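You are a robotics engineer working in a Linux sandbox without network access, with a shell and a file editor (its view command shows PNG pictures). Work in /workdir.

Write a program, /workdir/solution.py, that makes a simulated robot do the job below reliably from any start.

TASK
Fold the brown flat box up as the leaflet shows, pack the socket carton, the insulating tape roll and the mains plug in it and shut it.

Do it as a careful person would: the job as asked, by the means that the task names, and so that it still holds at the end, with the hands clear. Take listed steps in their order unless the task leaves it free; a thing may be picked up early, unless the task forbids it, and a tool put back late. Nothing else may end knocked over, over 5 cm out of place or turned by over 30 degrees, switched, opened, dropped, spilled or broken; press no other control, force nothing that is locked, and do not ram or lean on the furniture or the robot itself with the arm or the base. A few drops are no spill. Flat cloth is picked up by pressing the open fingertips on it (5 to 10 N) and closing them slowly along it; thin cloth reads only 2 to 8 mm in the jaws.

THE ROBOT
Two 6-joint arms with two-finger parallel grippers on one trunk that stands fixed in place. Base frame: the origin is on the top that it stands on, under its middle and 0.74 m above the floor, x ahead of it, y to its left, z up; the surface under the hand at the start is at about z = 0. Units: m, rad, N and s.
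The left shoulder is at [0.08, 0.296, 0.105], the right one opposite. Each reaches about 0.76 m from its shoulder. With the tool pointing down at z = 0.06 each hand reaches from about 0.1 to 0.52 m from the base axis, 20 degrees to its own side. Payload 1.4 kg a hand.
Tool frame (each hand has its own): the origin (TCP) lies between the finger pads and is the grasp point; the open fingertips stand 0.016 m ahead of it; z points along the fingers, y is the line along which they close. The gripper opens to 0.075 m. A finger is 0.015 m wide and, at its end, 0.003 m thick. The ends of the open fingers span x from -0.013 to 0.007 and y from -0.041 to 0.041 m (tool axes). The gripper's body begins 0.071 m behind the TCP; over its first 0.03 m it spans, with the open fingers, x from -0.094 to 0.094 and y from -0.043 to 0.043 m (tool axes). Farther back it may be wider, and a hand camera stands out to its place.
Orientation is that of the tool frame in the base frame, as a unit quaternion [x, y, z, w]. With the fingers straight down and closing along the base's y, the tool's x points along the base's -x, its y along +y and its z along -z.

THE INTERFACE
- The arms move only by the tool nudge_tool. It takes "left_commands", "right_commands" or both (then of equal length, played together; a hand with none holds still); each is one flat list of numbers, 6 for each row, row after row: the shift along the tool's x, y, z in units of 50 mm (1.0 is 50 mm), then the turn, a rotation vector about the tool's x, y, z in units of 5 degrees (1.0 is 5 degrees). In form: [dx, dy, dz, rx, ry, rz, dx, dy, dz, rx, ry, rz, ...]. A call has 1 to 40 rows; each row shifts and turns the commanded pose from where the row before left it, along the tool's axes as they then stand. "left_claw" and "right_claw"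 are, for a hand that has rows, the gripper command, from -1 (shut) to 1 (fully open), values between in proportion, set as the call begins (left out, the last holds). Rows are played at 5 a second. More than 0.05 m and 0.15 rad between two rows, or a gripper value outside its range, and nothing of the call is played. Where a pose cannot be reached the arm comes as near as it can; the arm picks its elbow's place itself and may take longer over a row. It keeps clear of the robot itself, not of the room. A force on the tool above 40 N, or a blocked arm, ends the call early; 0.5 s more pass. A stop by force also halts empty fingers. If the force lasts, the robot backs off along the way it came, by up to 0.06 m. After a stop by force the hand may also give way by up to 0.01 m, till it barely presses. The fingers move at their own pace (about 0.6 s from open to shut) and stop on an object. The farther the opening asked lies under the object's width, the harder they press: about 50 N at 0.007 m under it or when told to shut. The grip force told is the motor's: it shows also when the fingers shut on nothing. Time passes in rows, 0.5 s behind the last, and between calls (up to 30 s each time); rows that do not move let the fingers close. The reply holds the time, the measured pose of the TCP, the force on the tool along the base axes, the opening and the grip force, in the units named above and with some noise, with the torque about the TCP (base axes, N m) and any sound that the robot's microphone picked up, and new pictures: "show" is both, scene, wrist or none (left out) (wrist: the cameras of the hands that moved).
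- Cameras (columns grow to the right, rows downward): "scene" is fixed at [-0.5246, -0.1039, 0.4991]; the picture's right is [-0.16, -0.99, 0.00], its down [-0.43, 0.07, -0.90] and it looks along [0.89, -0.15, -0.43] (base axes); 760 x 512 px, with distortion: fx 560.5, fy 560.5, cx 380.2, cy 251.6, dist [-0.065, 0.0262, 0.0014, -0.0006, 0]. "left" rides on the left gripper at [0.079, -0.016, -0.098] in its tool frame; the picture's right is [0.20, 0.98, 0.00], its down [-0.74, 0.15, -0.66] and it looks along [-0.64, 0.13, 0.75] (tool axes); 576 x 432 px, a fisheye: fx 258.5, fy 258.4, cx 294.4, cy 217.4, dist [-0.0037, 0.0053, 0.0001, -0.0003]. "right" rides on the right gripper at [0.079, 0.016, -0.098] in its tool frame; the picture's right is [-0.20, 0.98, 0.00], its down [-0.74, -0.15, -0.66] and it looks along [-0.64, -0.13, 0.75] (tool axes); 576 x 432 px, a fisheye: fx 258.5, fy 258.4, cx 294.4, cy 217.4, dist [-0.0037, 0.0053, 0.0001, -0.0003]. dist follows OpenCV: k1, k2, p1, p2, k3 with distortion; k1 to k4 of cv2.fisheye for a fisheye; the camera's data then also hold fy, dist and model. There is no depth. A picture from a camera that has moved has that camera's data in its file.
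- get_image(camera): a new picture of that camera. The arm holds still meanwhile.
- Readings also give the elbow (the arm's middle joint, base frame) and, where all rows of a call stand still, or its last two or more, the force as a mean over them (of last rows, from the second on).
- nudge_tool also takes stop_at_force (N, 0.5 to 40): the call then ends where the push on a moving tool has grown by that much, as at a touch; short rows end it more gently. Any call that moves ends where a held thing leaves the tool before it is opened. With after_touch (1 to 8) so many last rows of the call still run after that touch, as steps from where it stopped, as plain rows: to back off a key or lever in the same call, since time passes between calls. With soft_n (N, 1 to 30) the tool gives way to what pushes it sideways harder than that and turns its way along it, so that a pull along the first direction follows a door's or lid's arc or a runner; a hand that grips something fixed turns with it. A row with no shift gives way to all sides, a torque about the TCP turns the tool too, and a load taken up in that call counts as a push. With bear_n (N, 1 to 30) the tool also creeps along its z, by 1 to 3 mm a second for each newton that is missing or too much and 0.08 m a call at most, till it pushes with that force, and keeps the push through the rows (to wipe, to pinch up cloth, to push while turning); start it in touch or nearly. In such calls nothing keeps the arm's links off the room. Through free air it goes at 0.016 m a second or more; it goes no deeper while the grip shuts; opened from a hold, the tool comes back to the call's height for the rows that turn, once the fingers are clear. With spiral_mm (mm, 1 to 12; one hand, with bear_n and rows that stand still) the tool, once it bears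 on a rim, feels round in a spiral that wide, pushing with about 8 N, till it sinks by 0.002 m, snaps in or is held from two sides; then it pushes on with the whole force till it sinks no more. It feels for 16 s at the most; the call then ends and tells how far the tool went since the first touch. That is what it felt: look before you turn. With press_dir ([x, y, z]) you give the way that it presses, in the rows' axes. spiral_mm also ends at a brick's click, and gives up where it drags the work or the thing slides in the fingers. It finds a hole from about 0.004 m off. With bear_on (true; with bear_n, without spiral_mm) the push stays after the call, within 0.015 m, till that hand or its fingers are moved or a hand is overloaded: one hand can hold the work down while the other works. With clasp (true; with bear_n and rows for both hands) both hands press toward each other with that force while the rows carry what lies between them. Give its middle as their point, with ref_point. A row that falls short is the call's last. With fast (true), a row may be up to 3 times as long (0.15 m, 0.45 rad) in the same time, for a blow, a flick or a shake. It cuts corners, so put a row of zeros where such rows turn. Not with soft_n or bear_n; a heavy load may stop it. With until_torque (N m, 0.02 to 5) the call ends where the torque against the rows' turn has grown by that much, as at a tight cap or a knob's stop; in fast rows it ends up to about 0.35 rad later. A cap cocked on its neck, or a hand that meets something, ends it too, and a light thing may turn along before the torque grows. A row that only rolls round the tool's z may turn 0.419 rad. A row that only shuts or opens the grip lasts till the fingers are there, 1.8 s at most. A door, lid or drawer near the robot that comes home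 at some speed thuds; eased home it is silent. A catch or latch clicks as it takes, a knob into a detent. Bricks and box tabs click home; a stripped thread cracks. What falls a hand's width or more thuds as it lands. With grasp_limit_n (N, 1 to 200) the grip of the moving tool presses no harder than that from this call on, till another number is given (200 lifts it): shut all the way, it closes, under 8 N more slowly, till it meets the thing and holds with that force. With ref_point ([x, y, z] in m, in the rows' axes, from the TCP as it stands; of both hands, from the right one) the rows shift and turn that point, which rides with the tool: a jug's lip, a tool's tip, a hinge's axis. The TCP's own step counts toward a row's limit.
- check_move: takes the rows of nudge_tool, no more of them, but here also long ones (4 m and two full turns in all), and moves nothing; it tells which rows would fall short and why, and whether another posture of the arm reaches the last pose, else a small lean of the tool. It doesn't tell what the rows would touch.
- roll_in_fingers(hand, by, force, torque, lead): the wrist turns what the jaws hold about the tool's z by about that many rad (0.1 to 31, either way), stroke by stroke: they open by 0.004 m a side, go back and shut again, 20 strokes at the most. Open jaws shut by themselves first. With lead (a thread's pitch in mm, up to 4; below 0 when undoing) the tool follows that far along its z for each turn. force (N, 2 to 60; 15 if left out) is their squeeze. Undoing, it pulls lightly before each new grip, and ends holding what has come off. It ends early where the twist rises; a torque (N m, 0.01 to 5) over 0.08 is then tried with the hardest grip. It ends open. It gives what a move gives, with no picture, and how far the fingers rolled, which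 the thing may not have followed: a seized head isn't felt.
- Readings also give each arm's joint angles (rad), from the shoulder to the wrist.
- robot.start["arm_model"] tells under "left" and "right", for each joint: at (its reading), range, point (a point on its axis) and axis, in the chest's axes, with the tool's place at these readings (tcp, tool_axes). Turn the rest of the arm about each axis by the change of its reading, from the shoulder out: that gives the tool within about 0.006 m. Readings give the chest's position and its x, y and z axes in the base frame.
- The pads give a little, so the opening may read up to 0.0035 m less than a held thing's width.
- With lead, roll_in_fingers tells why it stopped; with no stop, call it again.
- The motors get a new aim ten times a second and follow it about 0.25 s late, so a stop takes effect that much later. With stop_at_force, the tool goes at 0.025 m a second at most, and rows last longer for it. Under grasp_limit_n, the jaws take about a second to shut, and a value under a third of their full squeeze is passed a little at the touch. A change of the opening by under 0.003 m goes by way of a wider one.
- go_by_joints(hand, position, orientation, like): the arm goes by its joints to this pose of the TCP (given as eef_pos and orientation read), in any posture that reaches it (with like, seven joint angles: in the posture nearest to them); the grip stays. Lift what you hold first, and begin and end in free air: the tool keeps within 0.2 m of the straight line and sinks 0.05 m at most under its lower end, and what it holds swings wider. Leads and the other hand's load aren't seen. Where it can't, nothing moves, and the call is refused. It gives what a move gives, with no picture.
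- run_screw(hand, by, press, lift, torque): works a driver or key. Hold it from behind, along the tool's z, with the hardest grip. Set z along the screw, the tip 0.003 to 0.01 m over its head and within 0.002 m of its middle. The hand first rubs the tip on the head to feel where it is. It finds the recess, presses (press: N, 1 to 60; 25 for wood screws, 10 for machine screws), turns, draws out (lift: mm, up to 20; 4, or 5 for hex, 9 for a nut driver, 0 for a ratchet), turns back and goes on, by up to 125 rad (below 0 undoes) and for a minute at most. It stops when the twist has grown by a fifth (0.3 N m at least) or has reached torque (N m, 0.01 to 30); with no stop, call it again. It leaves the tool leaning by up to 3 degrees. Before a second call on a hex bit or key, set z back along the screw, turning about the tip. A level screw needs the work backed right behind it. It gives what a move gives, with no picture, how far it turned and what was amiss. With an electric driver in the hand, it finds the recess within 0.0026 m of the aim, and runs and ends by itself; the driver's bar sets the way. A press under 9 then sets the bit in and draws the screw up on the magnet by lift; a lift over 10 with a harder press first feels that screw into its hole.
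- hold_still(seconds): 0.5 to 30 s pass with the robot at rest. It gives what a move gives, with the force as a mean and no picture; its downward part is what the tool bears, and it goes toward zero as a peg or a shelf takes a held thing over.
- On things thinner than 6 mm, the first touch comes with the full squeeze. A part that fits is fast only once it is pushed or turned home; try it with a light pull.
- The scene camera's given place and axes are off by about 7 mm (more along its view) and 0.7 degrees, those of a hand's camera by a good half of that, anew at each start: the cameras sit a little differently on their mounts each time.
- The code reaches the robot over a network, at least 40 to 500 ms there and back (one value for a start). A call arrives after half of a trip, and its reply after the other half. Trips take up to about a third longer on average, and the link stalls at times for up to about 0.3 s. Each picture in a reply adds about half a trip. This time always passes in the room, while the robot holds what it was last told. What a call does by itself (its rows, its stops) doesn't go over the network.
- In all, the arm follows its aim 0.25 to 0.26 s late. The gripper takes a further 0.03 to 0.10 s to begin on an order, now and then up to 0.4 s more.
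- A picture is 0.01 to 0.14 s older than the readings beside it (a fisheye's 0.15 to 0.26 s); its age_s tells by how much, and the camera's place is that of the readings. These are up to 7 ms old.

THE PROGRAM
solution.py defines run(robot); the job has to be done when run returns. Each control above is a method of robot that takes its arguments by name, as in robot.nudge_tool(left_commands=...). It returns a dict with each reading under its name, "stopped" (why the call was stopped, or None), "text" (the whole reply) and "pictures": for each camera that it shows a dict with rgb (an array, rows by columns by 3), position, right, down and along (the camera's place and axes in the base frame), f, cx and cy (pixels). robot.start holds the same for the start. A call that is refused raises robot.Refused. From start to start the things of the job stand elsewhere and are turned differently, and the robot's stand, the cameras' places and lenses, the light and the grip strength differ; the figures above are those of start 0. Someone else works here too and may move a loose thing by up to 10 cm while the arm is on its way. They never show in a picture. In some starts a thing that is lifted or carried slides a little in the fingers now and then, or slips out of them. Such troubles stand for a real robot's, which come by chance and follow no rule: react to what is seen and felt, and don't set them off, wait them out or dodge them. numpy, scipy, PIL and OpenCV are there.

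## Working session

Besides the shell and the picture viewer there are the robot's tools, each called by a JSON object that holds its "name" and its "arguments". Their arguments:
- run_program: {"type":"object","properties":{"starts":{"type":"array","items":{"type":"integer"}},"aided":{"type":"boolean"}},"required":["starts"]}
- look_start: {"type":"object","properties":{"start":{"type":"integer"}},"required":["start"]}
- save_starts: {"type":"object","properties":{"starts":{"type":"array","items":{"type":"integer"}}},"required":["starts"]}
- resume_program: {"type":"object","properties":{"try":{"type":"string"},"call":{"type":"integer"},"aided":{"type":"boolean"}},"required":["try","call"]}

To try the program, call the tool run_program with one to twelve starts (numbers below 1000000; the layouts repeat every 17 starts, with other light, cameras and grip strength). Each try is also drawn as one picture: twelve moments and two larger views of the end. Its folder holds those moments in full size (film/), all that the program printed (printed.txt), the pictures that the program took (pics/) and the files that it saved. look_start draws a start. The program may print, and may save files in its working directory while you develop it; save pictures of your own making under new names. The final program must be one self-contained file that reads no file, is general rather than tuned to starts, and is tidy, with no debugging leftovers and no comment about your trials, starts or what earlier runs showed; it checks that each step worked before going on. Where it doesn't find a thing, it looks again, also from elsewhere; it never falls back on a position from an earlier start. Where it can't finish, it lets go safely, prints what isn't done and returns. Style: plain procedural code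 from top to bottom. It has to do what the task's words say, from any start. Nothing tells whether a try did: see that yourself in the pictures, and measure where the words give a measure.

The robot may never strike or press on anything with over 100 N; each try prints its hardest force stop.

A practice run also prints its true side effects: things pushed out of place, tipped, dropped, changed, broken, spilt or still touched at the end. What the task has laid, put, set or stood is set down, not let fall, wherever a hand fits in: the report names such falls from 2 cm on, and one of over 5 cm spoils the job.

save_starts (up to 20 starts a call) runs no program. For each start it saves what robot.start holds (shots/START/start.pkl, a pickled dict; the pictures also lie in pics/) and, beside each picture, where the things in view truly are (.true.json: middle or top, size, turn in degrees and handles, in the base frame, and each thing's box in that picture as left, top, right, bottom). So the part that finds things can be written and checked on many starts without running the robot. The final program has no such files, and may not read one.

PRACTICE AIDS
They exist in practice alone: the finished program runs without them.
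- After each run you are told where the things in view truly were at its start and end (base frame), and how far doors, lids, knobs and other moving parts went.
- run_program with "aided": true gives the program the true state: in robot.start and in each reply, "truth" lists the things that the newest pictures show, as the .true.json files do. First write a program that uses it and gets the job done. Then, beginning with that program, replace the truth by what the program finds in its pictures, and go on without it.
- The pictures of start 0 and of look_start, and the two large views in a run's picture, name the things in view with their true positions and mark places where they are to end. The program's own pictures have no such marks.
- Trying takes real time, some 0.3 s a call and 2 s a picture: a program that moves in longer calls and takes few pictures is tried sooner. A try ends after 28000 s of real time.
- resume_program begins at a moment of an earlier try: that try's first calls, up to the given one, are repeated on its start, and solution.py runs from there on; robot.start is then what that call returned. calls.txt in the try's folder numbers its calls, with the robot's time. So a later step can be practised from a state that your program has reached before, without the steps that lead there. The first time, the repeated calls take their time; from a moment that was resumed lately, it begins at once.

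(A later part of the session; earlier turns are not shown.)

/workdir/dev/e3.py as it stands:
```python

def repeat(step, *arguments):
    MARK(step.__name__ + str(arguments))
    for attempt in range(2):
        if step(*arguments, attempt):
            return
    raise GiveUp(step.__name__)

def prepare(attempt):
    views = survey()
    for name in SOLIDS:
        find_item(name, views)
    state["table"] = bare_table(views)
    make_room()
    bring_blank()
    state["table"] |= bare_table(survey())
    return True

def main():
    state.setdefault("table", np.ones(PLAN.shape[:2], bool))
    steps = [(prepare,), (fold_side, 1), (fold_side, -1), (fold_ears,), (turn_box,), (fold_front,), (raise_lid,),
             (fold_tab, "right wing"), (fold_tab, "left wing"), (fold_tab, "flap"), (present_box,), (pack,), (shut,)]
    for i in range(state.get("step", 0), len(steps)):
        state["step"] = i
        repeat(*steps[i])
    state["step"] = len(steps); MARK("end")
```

```bash
cd /workdir && ls && ls src dev runs | head -150 && wc -l src/*.py dev/dbg.py dev/e3.py && cat mk lg
```

```text
__pycache__
dev
lg
mk
pics
runs
shots
solution.py
src
start0
v
dev:
base0.py
base1.py
base2.py
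blank.npy
clear.py
col.py
crops.py
d1.py
d2.py
dbg.py
dbg_old.py
dry.py
e1.py
e2.py
e3.py
e4.py
ed.py
errfit.py
errfit2.py
exp.py
exp1.py
exp_lift.py
exp_views.py
kin.py
last
lib.py
plans.py
plans2.py
pnp.py
pv.py
sight.pkl
src_old
steps.py
t1.py
t10.py
t11.py
t12.py
t2.py
t3.py
t4.py
t5.py
t6.py
t7.py
t8.py
t9.py
tools.py
track.py

runs:
003_start0
004_start2
005_start2
006_start2
007_start2
008_start2
009_start2
010_start2
011_start2
012_start2
012_start23
013_start3
014_start3
015_start2
015_start30
016_start2
016_start30
017_start2
018_start2
019_start2
020_start2
021_start2
022_start2
023_start2
024_start2
025_start2
026_start2
027_start2
028_start2
029_start2
030_start2
031_start2
032_start2
033_start2
034_start2
035_start2
036_start2
037_start2
038_start2
039_start2
040_start2
041_start2
042_start2
043_start2
044_start2
045_start2
046_start2
047_start2
048_start0
048_start1
048_start3
049_start0
049_start8
050_start0
050_start8
051_start0
052_start2
053_start2
054_start0
055_start0
056_start0
057_start0
058_start0
059_start0
060_start0

src:
10_geometry.py
20_arms.py
30_cameras.py
40_blank.py
50_model.py
55_fit.py
60_items.py
65_carry.py
70_tray.py
75_lid.py
80_pack.py
   93 src/10_geometry.py
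  194 src/20_arms.py
   98 src/30_cameras.py
  185 src/40_blank.py
   55 src/50_model.py
  102 src/55_fit.py
   88 src/60_items.py
  169 src/65_carry.py
  245 src/70_tray.py
   87 src/75_lid.py
  112 src/80_pack.py
  113 dev/dbg.py
   26 dev/e3.py
 1567 total
#!/bin/bash
# usage: ./mk exp_file [mark.pkl]
cd /workdir
cat src/[1-8]*.py dev/dbg.py > solution.py
[ -n "$2" ] && echo "BLOB = '$(base64 -w0 $2)'" >> solution.py
cat $1 >> solution.py
python3 -m py_compile solution.py
#!/bin/bash
n=${1:-$(ls /workdir/runs | tail -1 | cut -c1-3)}
for d in /workdir/runs/${n}*; do echo "== $(basename $d)"; cat $d/log.txt; done
```

```bash
cd /workdir && cat src/10_geometry.py src/20_arms.py
```

```text
"""Fold a flat mailer box, pack three things in it and shut it.

Lengths are in millimetres and angles in degrees, except joint angles (radians).
A pose is a 4 x 4 matrix. The pose of a hand has its origin between the fingertips.
"""
from itertools import product

import cv2
import numpy as np
from numpy.linalg import inv, norm
from scipy.optimize import least_squares
from scipy.spatial.transform import Rotation

X, Y, Z = np.eye(3)


class GiveUp(Exception):
    """A step could not be done."""


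# ---------------------------------------------------------------- geometry

def cos(deg):
    return np.cos(np.radians(deg))


def sin(deg):
    return np.sin(np.radians(deg))


def wrap(deg):
    return (deg + 180) % 360 - 180


def heading(v):
    return np.degrees(np.arctan2(v[1], v[0]))


def unit(v):
    v = np.asarray(v, float)
    return v / (norm(v, axis=-1, keepdims=True) + 1e-12)


def shift(v):
    pose = np.eye(4)
    pose[:3, 3] = v
    return pose


def turn(axis, deg, about=(0, 0, 0)):
    x, y, z = axis
    cross = np.array([[0, -z, y], [z, 0, -x], [-y, x, 0]])
    pose = np.eye(4)
    pose[:3, :3] += sin(deg) * cross + (1 - cos(deg)) * cross @ cross
    pose[:3, 3] = about - pose[:3, :3] @ about
    return pose


def on_table(x, y, yaw):
    return shift([x, y, 0]) @ turn(Z, yaw)


def apply(pose, points):
    return np.asarray(points, float) @ pose[:3, :3].T + pose[:3, 3]


def from_vector(v):
    """The pose of a shift and a rotation vector."""
    return shift(v[:3]) @ turn(unit(v[3:]), norm(v[3:]))


def to_vector(pose):
    return np.r_[pose[:3, 3], np.degrees(Rotation.from_matrix(pose[:3, :3]).as_rotvec())]


def leaning(toward, deg):
    """The direction of fingers that point down and, by so many degrees, toward somewhere."""
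    return sin(deg) * unit(toward) - cos(deg) * Z


def at_height(pose, z):
    return shift((z - pose[2, 3]) * Z) @ pose


def aim(point, along, camera_side):
    """The pose at a point with z along the fingers and x toward the hand camera's side."""
    z = unit(along)
    y = unit(np.cross(z, camera_side))
    pose = shift(point)
    pose[:3, :3] = np.c_[np.cross(y, z), y, z]
    return pose


# ---------------------------------------------------------------- the arms

HANDS = ("left", "right")
SIGN = {"left": 1, "right": -1}
OTHER = {"left": "right", "right": "left"}
SHOULDER = {hand: np.array([60.0, 300 * SIGN[hand], 105]) for hand in HANDS}
UPPER_ARM, FOREARM, WRIST, HAND_LENGTH, CRANK, TIP = 264, 252.2, 74, 182.3, 44, 16
ELBOW_KINK = 0.2401
JOINT_LOW = np.array([-2.583, -1.535, 0.035, -1.535, 0.035, -2.059])
JOINT_HIGH = np.array([2.583, 2.059, 3.054, 1.535, 3.106, 2.059])
JOINT_STIFFNESS = np.array([80e3, 80e3, 80e3, 40e3, 10e3, 10e3])
OPEN = 75

state = {}


def forward(hand, q):
    """The hand's pose at these joint angles, and a point on and the axis of each joint."""
    m = -SIGN[hand]
    a = np.degrees(q)
    base = shift(SHOULDER[hand]) @ turn(Z, m * a[0])
    shoulder = base @ shift(20 * X) @ turn(Y, a[1])
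    elbow = shoulder @ shift(UPPER_ARM * Z) @ turn(Y, np.degrees(q[2] - ELBOW_KINK))
    wrist = elbow @ shift(FOREARM * Z) @ turn(Y, np.degrees(q[3] + ELBOW_KINK))
    palm = wrist @ shift(WRIST * Z) @ turn(X, m * (a[4] - 90)) @ turn(Z, m * a[5])
    points = np.array([link[:3, 3] for link in (base, shoulder, elbow, wrist, palm, palm)])
    axes = np.array([m * Z, base[:3, 1], base[:3, 1], base[:3, 1], m * wrist[:3, 0], m * palm[:3, 2]])
    return palm @ shift([CRANK, 0, HAND_LENGTH]), points, axes


def inverse(hand, pose):
    """The joint angles for a pose, and how far they keep from their limits."""
    m = -SIGN[hand]
    palm = apply(pose, [-CRANK, 0, -HAND_LENGTH]) - SHOULDER[hand]
    local = turn(Z, -heading(palm)) @ pose
    pitch = np.arctan2(local[0, 2], local[2, 2]) % (2 * np.pi)
    side = -np.arcsin(np.clip(local[1, 2], -1, 1))
    roll = np.arctan2(local[1, 0], local[1, 1])
    out, up = norm(palm[:2]) - 20 - WRIST * np.sin(pitch), palm[2] - WRIST * np.cos(pitch)
    stretch = (out**2 + up**2 - UPPER_ARM**2 - FOREARM**2) / (2 * UPPER_ARM * FOREARM)
    bend = np.arccos(np.clip(stretch, -1, 1))
    lift = np.arctan2(out, up) - np.arctan2(FOREARM * np.sin(bend), UPPER_ARM + FOREARM * np.cos(bend))
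    q = np.array([m * np.radians(heading(palm)), lift, bend + ELBOW_KINK,
                  pitch - lift - bend - ELBOW_KINK, np.pi / 2 + m * side, m * roll])
    return q, min(np.min(q - JOINT_LOW), np.min(JOINT_HIGH - q), 0.97 - stretch)


def ask(control, **arguments):
    """Use one of the robot's controls; keep its readings and count the clicks that it heard."""
    reply = getattr(state["robot"], control)(**arguments)
    state["reply"] = {**state["reply"], **reply}
    state["clicks"] += str(reply.get("heard")).count("click")
    return reply


def read_pose(hand):
    pose = shift(1000 * np.array(state["reply"][hand + "_eef_pos"]))
    pose[:3, :3] = Rotation.from_quat(state["reply"][hand + "_orientation"]).as_matrix()
    return pose @ shift(TIP * Z)


def read_opening(hand):
    return 1000 * state["reply"][hand + "_opening"]


def base_error(hand, errors):
    return shift(SHOULDER[hand]) @ from_vector(errors[hand]["base"]) @ shift(-SHOULDER[hand])


def calibrated(hand, q, errors):
    """Where the hand truly is when the motors read these joint angles."""
    return base_error(hand, errors) @ forward(hand, q + errors[hand]["joints"])[0]


def command_for(hand, pose):
    """What the motors must be told for the hand to be truly at this pose."""
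    q = inverse(hand, inv(base_error(hand, state["errors"])) @ pose)[0]
    return forward(hand, q - state["errors"][hand]["joints"])[0]


def true_pose(hand):
    return calibrated(hand, inverse(hand, read_pose(hand))[0], state["errors"])


def goal_pose(hand):
    return calibrated(hand, inverse(hand, state["command"][hand])[0], state["errors"])


def pressing(hand, pose, force):
    """The pose to command so that the soft arm, stopped at this pose, pushes with this force."""
    q = inverse(hand, pose)[0]
    _, points, axes = forward(hand, q)
    return forward(hand, q + np.cross(axes, pose[:3, 3] - points) @ force / JOINT_STIFFNESS)[0]


def play(paths, jaws=None, **options):
    """Send true poses, one for each row; tell whether all of them were played."""
    for first in range(0, max(map(len, paths.values())), 40):
        order = dict(options)
        for hand, path in paths.items():
            rows = []
            for pose in path[first:first + 40]:
                command = command_for(hand, pose)
                step = shift(TIP * Z) @ inv(state["command"][hand]) @ command @ shift(-TIP * Z)
                rows += (to_vector(step) / [50, 50, 50, 5, 5, 5]).tolist()
                state["command"][hand] = command
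            order[hand + "_commands"] = rows
            if jaws and hand in jaws and first == 0:
                order[hand + "_claw"] = float(2 * jaws[hand] / OPEN - 1)
        reply = ask("nudge_tool", **order)
        halted = [hand for hand in HANDS if reply["stopped"] or any(hand + " hand out of" in key for key in reply)]
        for hand in halted:
            state["command"][hand] = read_pose(hand)
            state["adrift"].add(hand)
        if halted:
            return False
    return True


def straight(hand, start, end, part):
    return start @ from_vector(part * to_vector(inv(start) @ end))


def swung(hand, start, end, part):
    """Between two poses by the joints, with the height changing evenly."""
    pose = forward(hand, (1 - part) * inverse(hand, start)[0] + part * inverse(hand, end)[0])[0]
    return at_height(pose, (1 - part) * start[2, 3] + part * end[2, 3])


def move(goals, speed=100, jaws=None, between=straight, **options):
    """Take each hand through its list of poses, at about this speed in mm/s."""
    paths = {hand: [goal_pose(hand)] for hand in goals}
    for k in range(max(map(len, goals.values()))):
        legs = {hand: (paths[hand][-1], poses[min(k, len(poses) - 1)]) for hand, poses in goals.items()}
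        rows = 1
        for hand, leg in legs.items():
            marks = [between(hand, *leg, part) for part in np.linspace(0, 1, 5)]
            steps = 4 * np.array([to_vector(inv(a) @ b) for a, b in zip(marks, marks[1:])])
            rows = max(rows, norm(steps[:, :3], axis=1).max() * 5 / speed, norm(steps[:, 3:], axis=1).max() / 7)
        rows = int(np.ceil(rows))
        for hand, leg in legs.items():
            paths[hand] += [between(hand, *leg, (i + 1) / rows) for i in range(rows)]
    return play({hand: path[1:] for hand, path in paths.items()}, jaws, **options)


def travel(goals, jaws=None):
    """Take hands through free air. After a stop, tie the command to a known pose again."""
    move(goals, 190, jaws, swung)
    for hand in sorted(state["adrift"] & set(goals)):
        command = command_for(hand, goals[hand][-1])
        try:
            reply = ask("go_by_joints", hand=hand, position=(apply(command, -TIP * Z) / 1000).tolist(),
                        orientation=Rotation.from_matrix(command[:3, :3]).as_quat().tolist(),
                        like=np.insert(inverse(hand, command)[0], 2, 0).tolist())
        except state["robot"].Refused as refusal:
            DEBUG("   refused", refusal)
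            continue
        state["command"][hand] = read_pose(hand) if reply["stopped"] else command
        if not reply["stopped"]:
            state["adrift"].remove(hand)
        wait(0.6)
    return not state["adrift"] & set(goals)


def catch_up(goals):
    """Add to the command what the soft arms still lag behind these poses along the table."""
    for _ in range(2):
        lags = {hand: (pose - true_pose(hand))[:3, 3] * (1, 1, 0) for hand, pose in goals.items()}
        if 3 < max(map(norm, lags.values())) < 40:
            move({hand: [shift(lag) @ goal_pose(hand)] * 2 for hand, lag in lags.items()}, 60)


def rise(*hands, height=70):
    """Take the push off, then lift the hands straight up."""
    move({hand: [true_pose(hand), at_height(true_pose(hand), max(height, true_pose(hand)[2, 3]))] for hand in hands})


def set_jaws(hand, opening, **options):
    play({hand: [goal_pose(hand)] * 4}, {hand: opening}, **options)
    return read_opening(hand)


def wait(seconds):
    ask("hold_still", seconds=seconds)


def reachable(hand, pose):
    """Whether the joints allow the pose and the arm keeps clear of its own base and the pole."""
    corners = apply(pose, [[0, 0, 0], [95, 0, -120], [-90, 0, -80], [-CRANK, 0, -HAND_LENGTH]])[:, :2]
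    arm = np.linspace(SHOULDER[hand][:2], corners[-1], 12)
    clear = min(norm(corners - arm[0], axis=1).min(), norm(corners, axis=1).min(), norm(arm, axis=1).min() + 20) > 100
    return clear and inverse(hand, pose)[1] > 0.03 and inverse(hand, command_for(hand, pose))[1] > 0.03
```

```bash
cd /workdir && cat src/75_lid.py src/80_pack.py dev/dbg.py dev/e3.py
```

```text
# ---------------------------------------------------------------- the back wall, the wings and the flap
# The right hand holds the box by its front wall while the left hand works on the lid.

WALL_GRIP = aim([-20, -58, 14], leaning(X, 30), -X)
LID_PLACE = (305, -170, -3)
WING_BENDS = [(45, 50), (45, 100), (45, 158), (38, 110), (35, 85)]
FLAP_BENDS = [(28, 45), (14, 90), (6, 121), (10, 100), (14, 72)]
# A tab of the lid: the box's place, the pinch on the flat blank, the angles of back wall and tab, the least result.
TABS = {
    "right wing": ((300, -140, 28), aim([113, 183, 1.5], [-sin(25), -cos(25), 0], -X), WING_BENDS, 74),
    "left wing": (LID_PLACE, aim([-113, 183, 1.5], [sin(18), -cos(18), 0], X), WING_BENDS, 74),
    "flap": (LID_PLACE, aim([30, 238, 1.5], [sin(48), -cos(48), 0], -X), FLAP_BENDS, 55),
}


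def leave_box():
    move({"right": [true_pose("right")]})
    set_jaws("right", 26)
    rise("right", height=75)


def take_box(place):
    """Pinch the front wall, unless the right hand holds it already, and slide the box to a place."""
    for attempt in range(4):
        if holds_wall():
            slide_box("right", WALL_GRIP, place)
            ANG("slid", "right")
            return move({"right": [pressing("right", at_height(goal_pose("right"), WALL_GRIP[2, 3]), -6 * Z)]})
        if attempt:
            leave_box()
            look()
        travel({"right": [box_frame() @ shift(60 * Z) @ WALL_GRIP], "left": [look_pose("left", 110)]}, {"right": 34})
        move({"right": [box_frame() @ WALL_GRIP]})
        set_jaws("right", 0)
        ANG("grip", "right")
    raise GiveUp("the box could not be taken by its front wall")


def at_back(angle, out, above, push=0):
    """The left fingertips under the lid, so far out from the back wall's crease."""
    panel = panel_poses({"back wall": angle})["back wall"]
    return at_box("left", apply(panel, [-10, 61.5 + out, above]), leaning(-Y, 55), -X, force=push * panel[:3, 2])


def raise_lid(attempt):
    """Tip the box a little so that a finger gets under the lid, and swing lid and back wall upright."""
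    take_box(LID_PLACE)
    level = goal_pose("right")
    travel({"left": [at_back(0, 228, 90)]}, {"left": 0})
    move({"right": [box_frame() @ turn(X, 8 + 3 * attempt, (0, -63, 0)) @ WALL_GRIP]}, 60)
    move({"left": [at_back(0, 222, 5), at_back(0, 182, 5)]})
    ANG("under", *HANDS)
    move({"right": [level], "left": [at_back(8, 180, 0)]}, 40)
    move({"left": [at_back(angle, 178, -2, 1) for angle in (20, 40, 60, 80, 97)]})
    ANG("top", "left")
    move({"left": [at_back(angle, 178, -4) for angle in (80, 60, 35)] + [at_back(30, 228, 0), at_back(42, 228, 0)]})
    state["box"]["back wall"] = 35
    look({"back wall": 40, "lid": 6}, ["left"], 110)
    return state["box"]["back wall"] > 24


def at_tab(name, wall, angle, back=0):
    panel = panel_poses({"back wall": wall, "lid": state["box"]["lid"], name: angle})[name]
    return box_frame() @ panel @ TABS[name][1] @ shift(-back * Z)


def fold_tab(name, attempt):
    """Pinch a wing or the flap, roll it round its crease and hold it there a while."""
    place, _, bends, least = TABS[name]
    take_box(place)
    now = state["box"]["back wall"], state["box"][name]
    travel({"left": [shift(55 * Z) @ at_tab(name, *now, 60), at_tab(name, *now, 50)]}, {"left": 36})
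    move({"left": [at_tab(name, *now)]})
    if set_jaws("left", 0) > 0.9:
        ANG("pinch", "left")
        move({"left": [at_tab(name, *bend) for bend in bends[:3] if bend[1] > now[1]]}, 60)
        ANG("top", "left")
        wait(30)
        move({"left": [at_tab(name, *bend) for bend in bends[3:]]}, 60)
        now = state["box"]["back wall"], state["box"][name] = bends[-1]
    set_jaws("left", 24)
    move({"left": [at_tab(name, *now, 55)]})
    ANG("off", "left")
    look({"back wall": 15, name: 90, "lid": 5}, ["left"], 110)
    return state["box"][name] > least


# ---------------------------------------------------------------- packing

PACK_PLACE = (295, -10, 90)
BERTHS = {PLUG: (-6, 0, 90), CARTON: (-53, 0, 90), TAPE: (50, 0, 0)}


def present_box(attempt):
    """Turn the box so that both hands reach into it over its sides."""
    take_box(PACK_PLACE)
    leave_box()
    look()
    return box_is_at(PACK_PLACE)


def is_packed(name):
    return np.all(np.abs(apply(inv(box_frame()), [*state["items"][name][:2], 0])[:2]) < (80, 45))


def pack(attempt):
    """Lay each thing that is still outside on the box's floor; then see whether all three are in."""
    for name, berth in BERTHS.items():
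        for _ in range(4):
            if not is_packed(name):
                pose = box_frame() @ on_table(*berth)
                spots = sorted(free_spots(name, PARKING, 45), key=lambda spot: abs(spot[1]))
                carry(name, [(*pose[:2, 3], 3, heading(pose[:3, 0]))] + spots, 53)
    look()
    views = [take_view(hand) for hand in HANDS]
    for name in BERTHS:
        if not see_item(name, views):
            find_item(name)
    return all(map(is_packed, BERTHS))


# ---------------------------------------------------------------- shutting

SHUT_PLACE = (305, -110, 22)


def at_lid(wall, lid, out, above, lean=55, opening=0, push=0):
    """A left fingertip at the lid's outside, so far out from its crease."""
    panel = panel_poses({"back wall": wall, "lid": lid})["lid"]
    point = apply(panel, [25, 106.5 + out, above])
    return at_box("left", point, leaning(-Y, lean), -X, opening, -Y, push * panel[:3, 2])


def at_corner(lid, push=0, brace=0):
    """The open left hand astride the lid's crease: one finger on the lid, the other behind the back wall."""
    lean = np.interp(lid, [50, 56, 68, 90], [53, 47, 36.5, 17])
    return at_box("left", [25, 66, 26], leaning(-Y, lean), -X, OPEN, Y, push * leaning(-Y, 90 - lid) - brace * Y)


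def at_wall_top(z, down=0, brace=0, y=-54):
    return at_box("right", [-35, y, z], leaning(Y, 28), Y, force=(0, brace, -down))


def at_flap(lid, flap, before, push=0):
    """The right fingertips before the flap's outside."""
    panel = panel_poses({"back wall": 89, "lid": lid, "flap": flap})["flap"]
    return at_box("right", apply(panel, [15, 245, -before]), leaning(Y, 55) + 0.45 * X, -X, force=push * panel[:3, 2])


def swing_lid():
    """With the box held down by its front wall, bring the lid over till its wings enter the box."""
    travel({"right": [at_wall_top(78)], "left": [at_lid(0, 0, 160, 150)]}, dict.fromkeys(HANDS, 0))
    move({"right": [at_wall_top(52), at_wall_top(50, 5), at_wall_top(50, 20)]}, 60)
    move({"left": [at_lid(0, 0, 160, 50), at_lid(0, 0, 140, 8), at_lid(0, 0, 100, 8)]})
    ANG("under", *HANDS)
    for wall, lid, out, lean, opening, push, brace in (
            (30, 0, 98, 55, 0, 1, 1), (60, 3, 85, 55, 0, 1, 3), (70, 3, 75, 55, OPEN, 1, 3), (88, 10, 62, 55, OPEN, 4, 6),
            (90, 25, 60, 52, OPEN, 5, 5), (90, 40, 60, 50, OPEN, 5, 3), (90, 56, 59, 47, OPEN, 5, 1)):
        move({"left": [at_lid(wall, lid, out, -1, lean, opening, push)], "right": [at_wall_top(50, 20, brace)]},
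             60, {"left": opening})
        ANG(str((wall, lid)), *HANDS)
    move({"right": [at_wall_top(52), at_wall_top(62, y=-114)]}, 60)
    travel({"right": [at_box("right", [-10, -105, 55], -Z, -X)]})
    move({"left": [at_corner(66, 6)], "right": [at_flap(65, 90, 50)]}, 60)
    state["box"].update({"back wall": 89, "lid": 65})
    see_box({"lid": 30, "flap": 20})
    return 52 < state["box"]["lid"] < 76


def tuck_flap():
    """Bend the flap in till it hangs behind the front wall, and press the lid home."""
    start = state["box"]["lid"]
    for lid, flap, push in ((start, 72, 0), (start, 88, 3), (start + 1, 104, 6), (72, 106, 6), (78, 104, 6)):
        move({"left": [at_corner(lid + 66 - start, 6, 0.7 * push)], "right": [at_flap(lid, flap, 2, push)]}, 40)
        ANG(str((round(lid), flap)), *HANDS)
    move({"left": [at_corner(80, 7)], "right": [at_flap(77, 100, 2), at_flap(77, 90, 40)]})
    ANG("off", "left")
    move({"left": [at_corner(92, 12)]}, 40)
    ANG("down", "left")
    wait(25)
    move({"left": [at_corner(90)]}, 40)
    state["box"].update({"back wall": 90, "lid": 88, "flap": 90})


def shut(attempt):
    travel({"left": [at_height(rest_pose("left"), 140)]})
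    take_box(SHUT_PLACE)
    leave_box()
    if swing_lid():
        MARK("swung")
        tuck_flap()
    move({"left": [shift(box_frame()[:3, :3] @ [0, 40, 80]) @ true_pose("left")]}, 40)
    rise("right", height=110)
    rest("right")
    wait(10)
    look({"lid": 50, "back wall": 50, "flap": 25})
    return state["box"]["back wall"] + state["box"]["lid"] > 172

import pickle, builtins, time, traceback
np.set_printoptions(precision=1, suppress=True, linewidth=200)
SHORT = {"left side": "Ls", "right side": "Rs", "left front ear": "Lf", "right front ear": "Rf", "left back ear": "Lb", "right back ear": "Rb",
         "front wall": "fw", "wall top": "wt", "inner wall": "iw", "back wall": "bw", "lid": "lid", "left wing": "Lw", "right wing": "Rw", "flap": "fl"}
TNAME = {n: "brown flat box " + {"left wing": "left lid wing", "right wing": "right lid wing", "flap": "lid flap"}.get(n, n) for n in SHORT}
TNAME.update({CARTON: CARTON, TAPE: "insulating tape roll", PLUG: PLUG})
TRUTH = {}
CALLS = [0]
def DEBUG(*a):
    with open("log.txt", "a") as f:
        builtins.print(*a, file=f)

class Spy:
    def __init__(self, robot):
        self.r = robot; self.start = robot.start; self.Refused = robot.Refused
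        self.note(robot.start)
    def note(self, r):
        for t in r.get("truth", []):
            old = TRUTH.get(t["name"])
            if old and not t["name"].startswith("brown flat box ") and "centre" in t and norm(np.subtract(t["centre"], old["centre"])) > 0.02:
                DEBUG("   ~", CALLS[0], t["name"], old["centre"], "->", t["centre"], t.get("tilt") or "")
            TRUTH[t["name"]] = dict(t, call=CALLS[0])
    def __getattr__(self, name):
        def call(**kw):
            CALLS[0] += 1
            r = getattr(self.r, name)(**kw)
            self.note(r)
            odd = [(k, v) for k, v in r.items() if not k.startswith(("left_", "right_", "chest", "time", "text", "pictures", "truth", "left joints", "right joints", "stops so")) and v]
            if odd: DEBUG("   !", CALLS[0], str(odd)[:260])
            return r
        return call

def light(v): return {k: x for k, x in v.items() if not (isinstance(x, np.ndarray) and x.size > 100)}
_make_view = make_view
def make_view(name, picture):
    v = _make_view(name, picture)
    with open("views.pkl", "ab") as f:
        pickle.dump(dict(light(v), call=CALLS[0], truth=dict(TRUTH), box=dict(state.get("box", {})), gauge=state.get("gauge", np.eye(4))), f)
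    return v

def TRUE_PLACE(name="brown flat box"):
    if name not in TRUTH: return np.zeros(3)
    b = TRUTH[name]
    F = state.get("gauge", np.eye(4)) @ on_table(1000 * b["centre"][0], 1000 * b["centre"][1], b.get("yaw", 0))
    return np.r_[F[:2, 3], heading(F[:3, 0])]
_survey = survey
def survey():
    views = _survey()
    if TRUTH:
        state["gauge"] = np.eye(4); DEBUG("gauge", change_of_place(TRUE_PLACE(), box_place()))
        state["gauge"] = box_frame() @ inv(on_table(*TRUE_PLACE()))
    return views
def ITEM(name, score):
    DEBUG("  item", CALLS[0], name, state["items"][name], "%.2f" % score, *(["err", change_of_place(TRUE_PLACE(TNAME[name]), state["items"][name])] if TRUTH else []))
def NOW(n):
    return TRUTH[TNAME[n]]["now"] if TNAME[n] in TRUTH else 0
def ANG(tag="", *hands):
    s = ""
    for h in hands:
        B = box_frame()
        s += " %s[%.0f %.0f %.1f] F[%.0f %.0f %.0f] o%.1f" % (h[0], *(inv(B) @ true_pose(h))[:3, 3], *(B[:3, :3].T @ state["reply"][h + "_ft_force"]), read_opening(h))
    last = state.setdefault("last", {})
    new = [n for n in SHORT if abs(NOW(n) - last.get(n, 0)) > 1.5]
    off = change_of_place(box_place(), TRUE_PLACE()) if TRUTH else np.zeros(3)
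    tilt = TRUTH.get("brown flat box", {}).get("tilt")
    DEBUG(CALLS[0], tag + s, "|", " ".join("%s=%.0f%s" % (SHORT[n], NOW(n), "" if TRUTH[TNAME[n]]["call"] == CALLS[0] else "?") for n in new), "off %s" % off.round() if np.abs(off).max() > 2.5 else "", "tilt %s" % tilt if tilt else "")
    for n in new: last[n] = NOW(n)
def FIT(names):
    DEBUG(CALLS[0], "fit", box_place(), *(["err", change_of_place(TRUE_PLACE(), box_place())] if TRUTH else []), " ".join("%s=%.0f" % (SHORT[n], state["box"][n]) + ("(%.0f)" % NOW(n) if TRUTH else "") for n in names if n in SHORT))
def MARK(name):
    st = {k: v for k, v in state.items() if k not in ("robot", "reply")}
    st["sightings"] = [(light(s[0]), *s[1:]) for s in st["sightings"]]
    with open("m%d.pkl" % CALLS[0], "wb") as f:
        pickle.dump((st, TRUTH, CALLS[0]), f)
    DEBUG("MARK", name, CALLS[0], "t", state["reply"].get("time"))
def RESUME(robot):
    import base64
    st, tr, n = pickle.loads(base64.b64decode(BLOB))
    TRUTH.update(tr); CALLS[0] = n
    state.update(st); state["robot"] = Spy(robot); state["reply"] = robot.start; state["last"] = {}
    if "left_eef_pos" not in robot.start: wait(0.5)
def SNAP(*names):
    return [take_view(n) for n in names or CAMERAS]

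from scipy.spatial import ConvexHull
def pieces(hand, o):
    out = []
    for s in (1, -1):
        L = [(0, -6, 2.9), (-25, -25, 6), (-52, -50, 16), (-75, -60, 24)]
        for a, b in zip(L, L[1:]):
            out.append([(x, s * (o / 2 + y), z) for z, x0, t in (a, b) for x in (x0, 7) for y in (0, t)])
    out.append([(x, y, z) for x in (-95, 7) for y in (-43, 43) for z in (-72, -105)])
    out.append([(-44 + 30 * cos(a), 30 * sin(a), z) for a in range(0, 360, 45) for z in (-105, -215)])
    out.append([(84 + x, -16 * SIGN[hand] + y, -120 + z) for x in (-14, 14) for y in (-14, 14) for z in (-14, 14)])
    return [np.array(p, float) for p in out]
def cloud(ps):
    return np.concatenate([(p[:, None] * t + p[None] * (1 - t)).reshape(-1, 3) for p in ps for t in (0.25, 0.5)])
def CHECK(hand, pose, opening=0):
    if not reachable(hand, pose): DEBUG("   ?", hand, (inv(box_frame()) @ pose)[:3, 3].round(), "unreachable", " ".join("%.2f" % q for q in inverse(hand, pose)[0]))

def begin(robot):
    state.clear()
    state.update(robot=robot, reply=robot.start, adrift=set(HANDS), errors=unpack_errors(np.zeros(42)),
                 clicks=0, sightings=[], places=[], items={}, box=dict.fromkeys(PANELS, 0.0))
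    state["command"] = {hand: read_pose(hand) for hand in HANDS}

def run(robot):
    try:
        RESUME(robot) if "BLOB" in globals() else begin(Spy(robot))
        main()
    except Exception:
        DEBUG(traceback.format_exc()[-700:])


def repeat(step, *arguments):
    MARK(step.__name__ + str(arguments))
    for attempt in range(2):
        if step(*arguments, attempt):
            return
    raise GiveUp(step.__name__)

def prepare(attempt):
    views = survey()
    for name in SOLIDS:
        find_item(name, views)
    state["table"] = bare_table(views)
    make_room()
    bring_blank()
    state["table"] |= bare_table(survey())
    return True

def main():
    state.setdefault("table", np.ones(PLAN.shape[:2], bool))
    steps = [(prepare,), (fold_side, 1), (fold_side, -1), (fold_ears,), (turn_box,), (fold_front,), (raise_lid,),
             (fold_tab, "right wing"), (fold_tab, "left wing"), (fold_tab, "flap"), (present_box,), (pack,), (shut,)]
    for i in range(state.get("step", 0), len(steps)):
        state["step"] = i
        repeat(*steps[i])
    state["step"] = len(steps); MARK("end")
```

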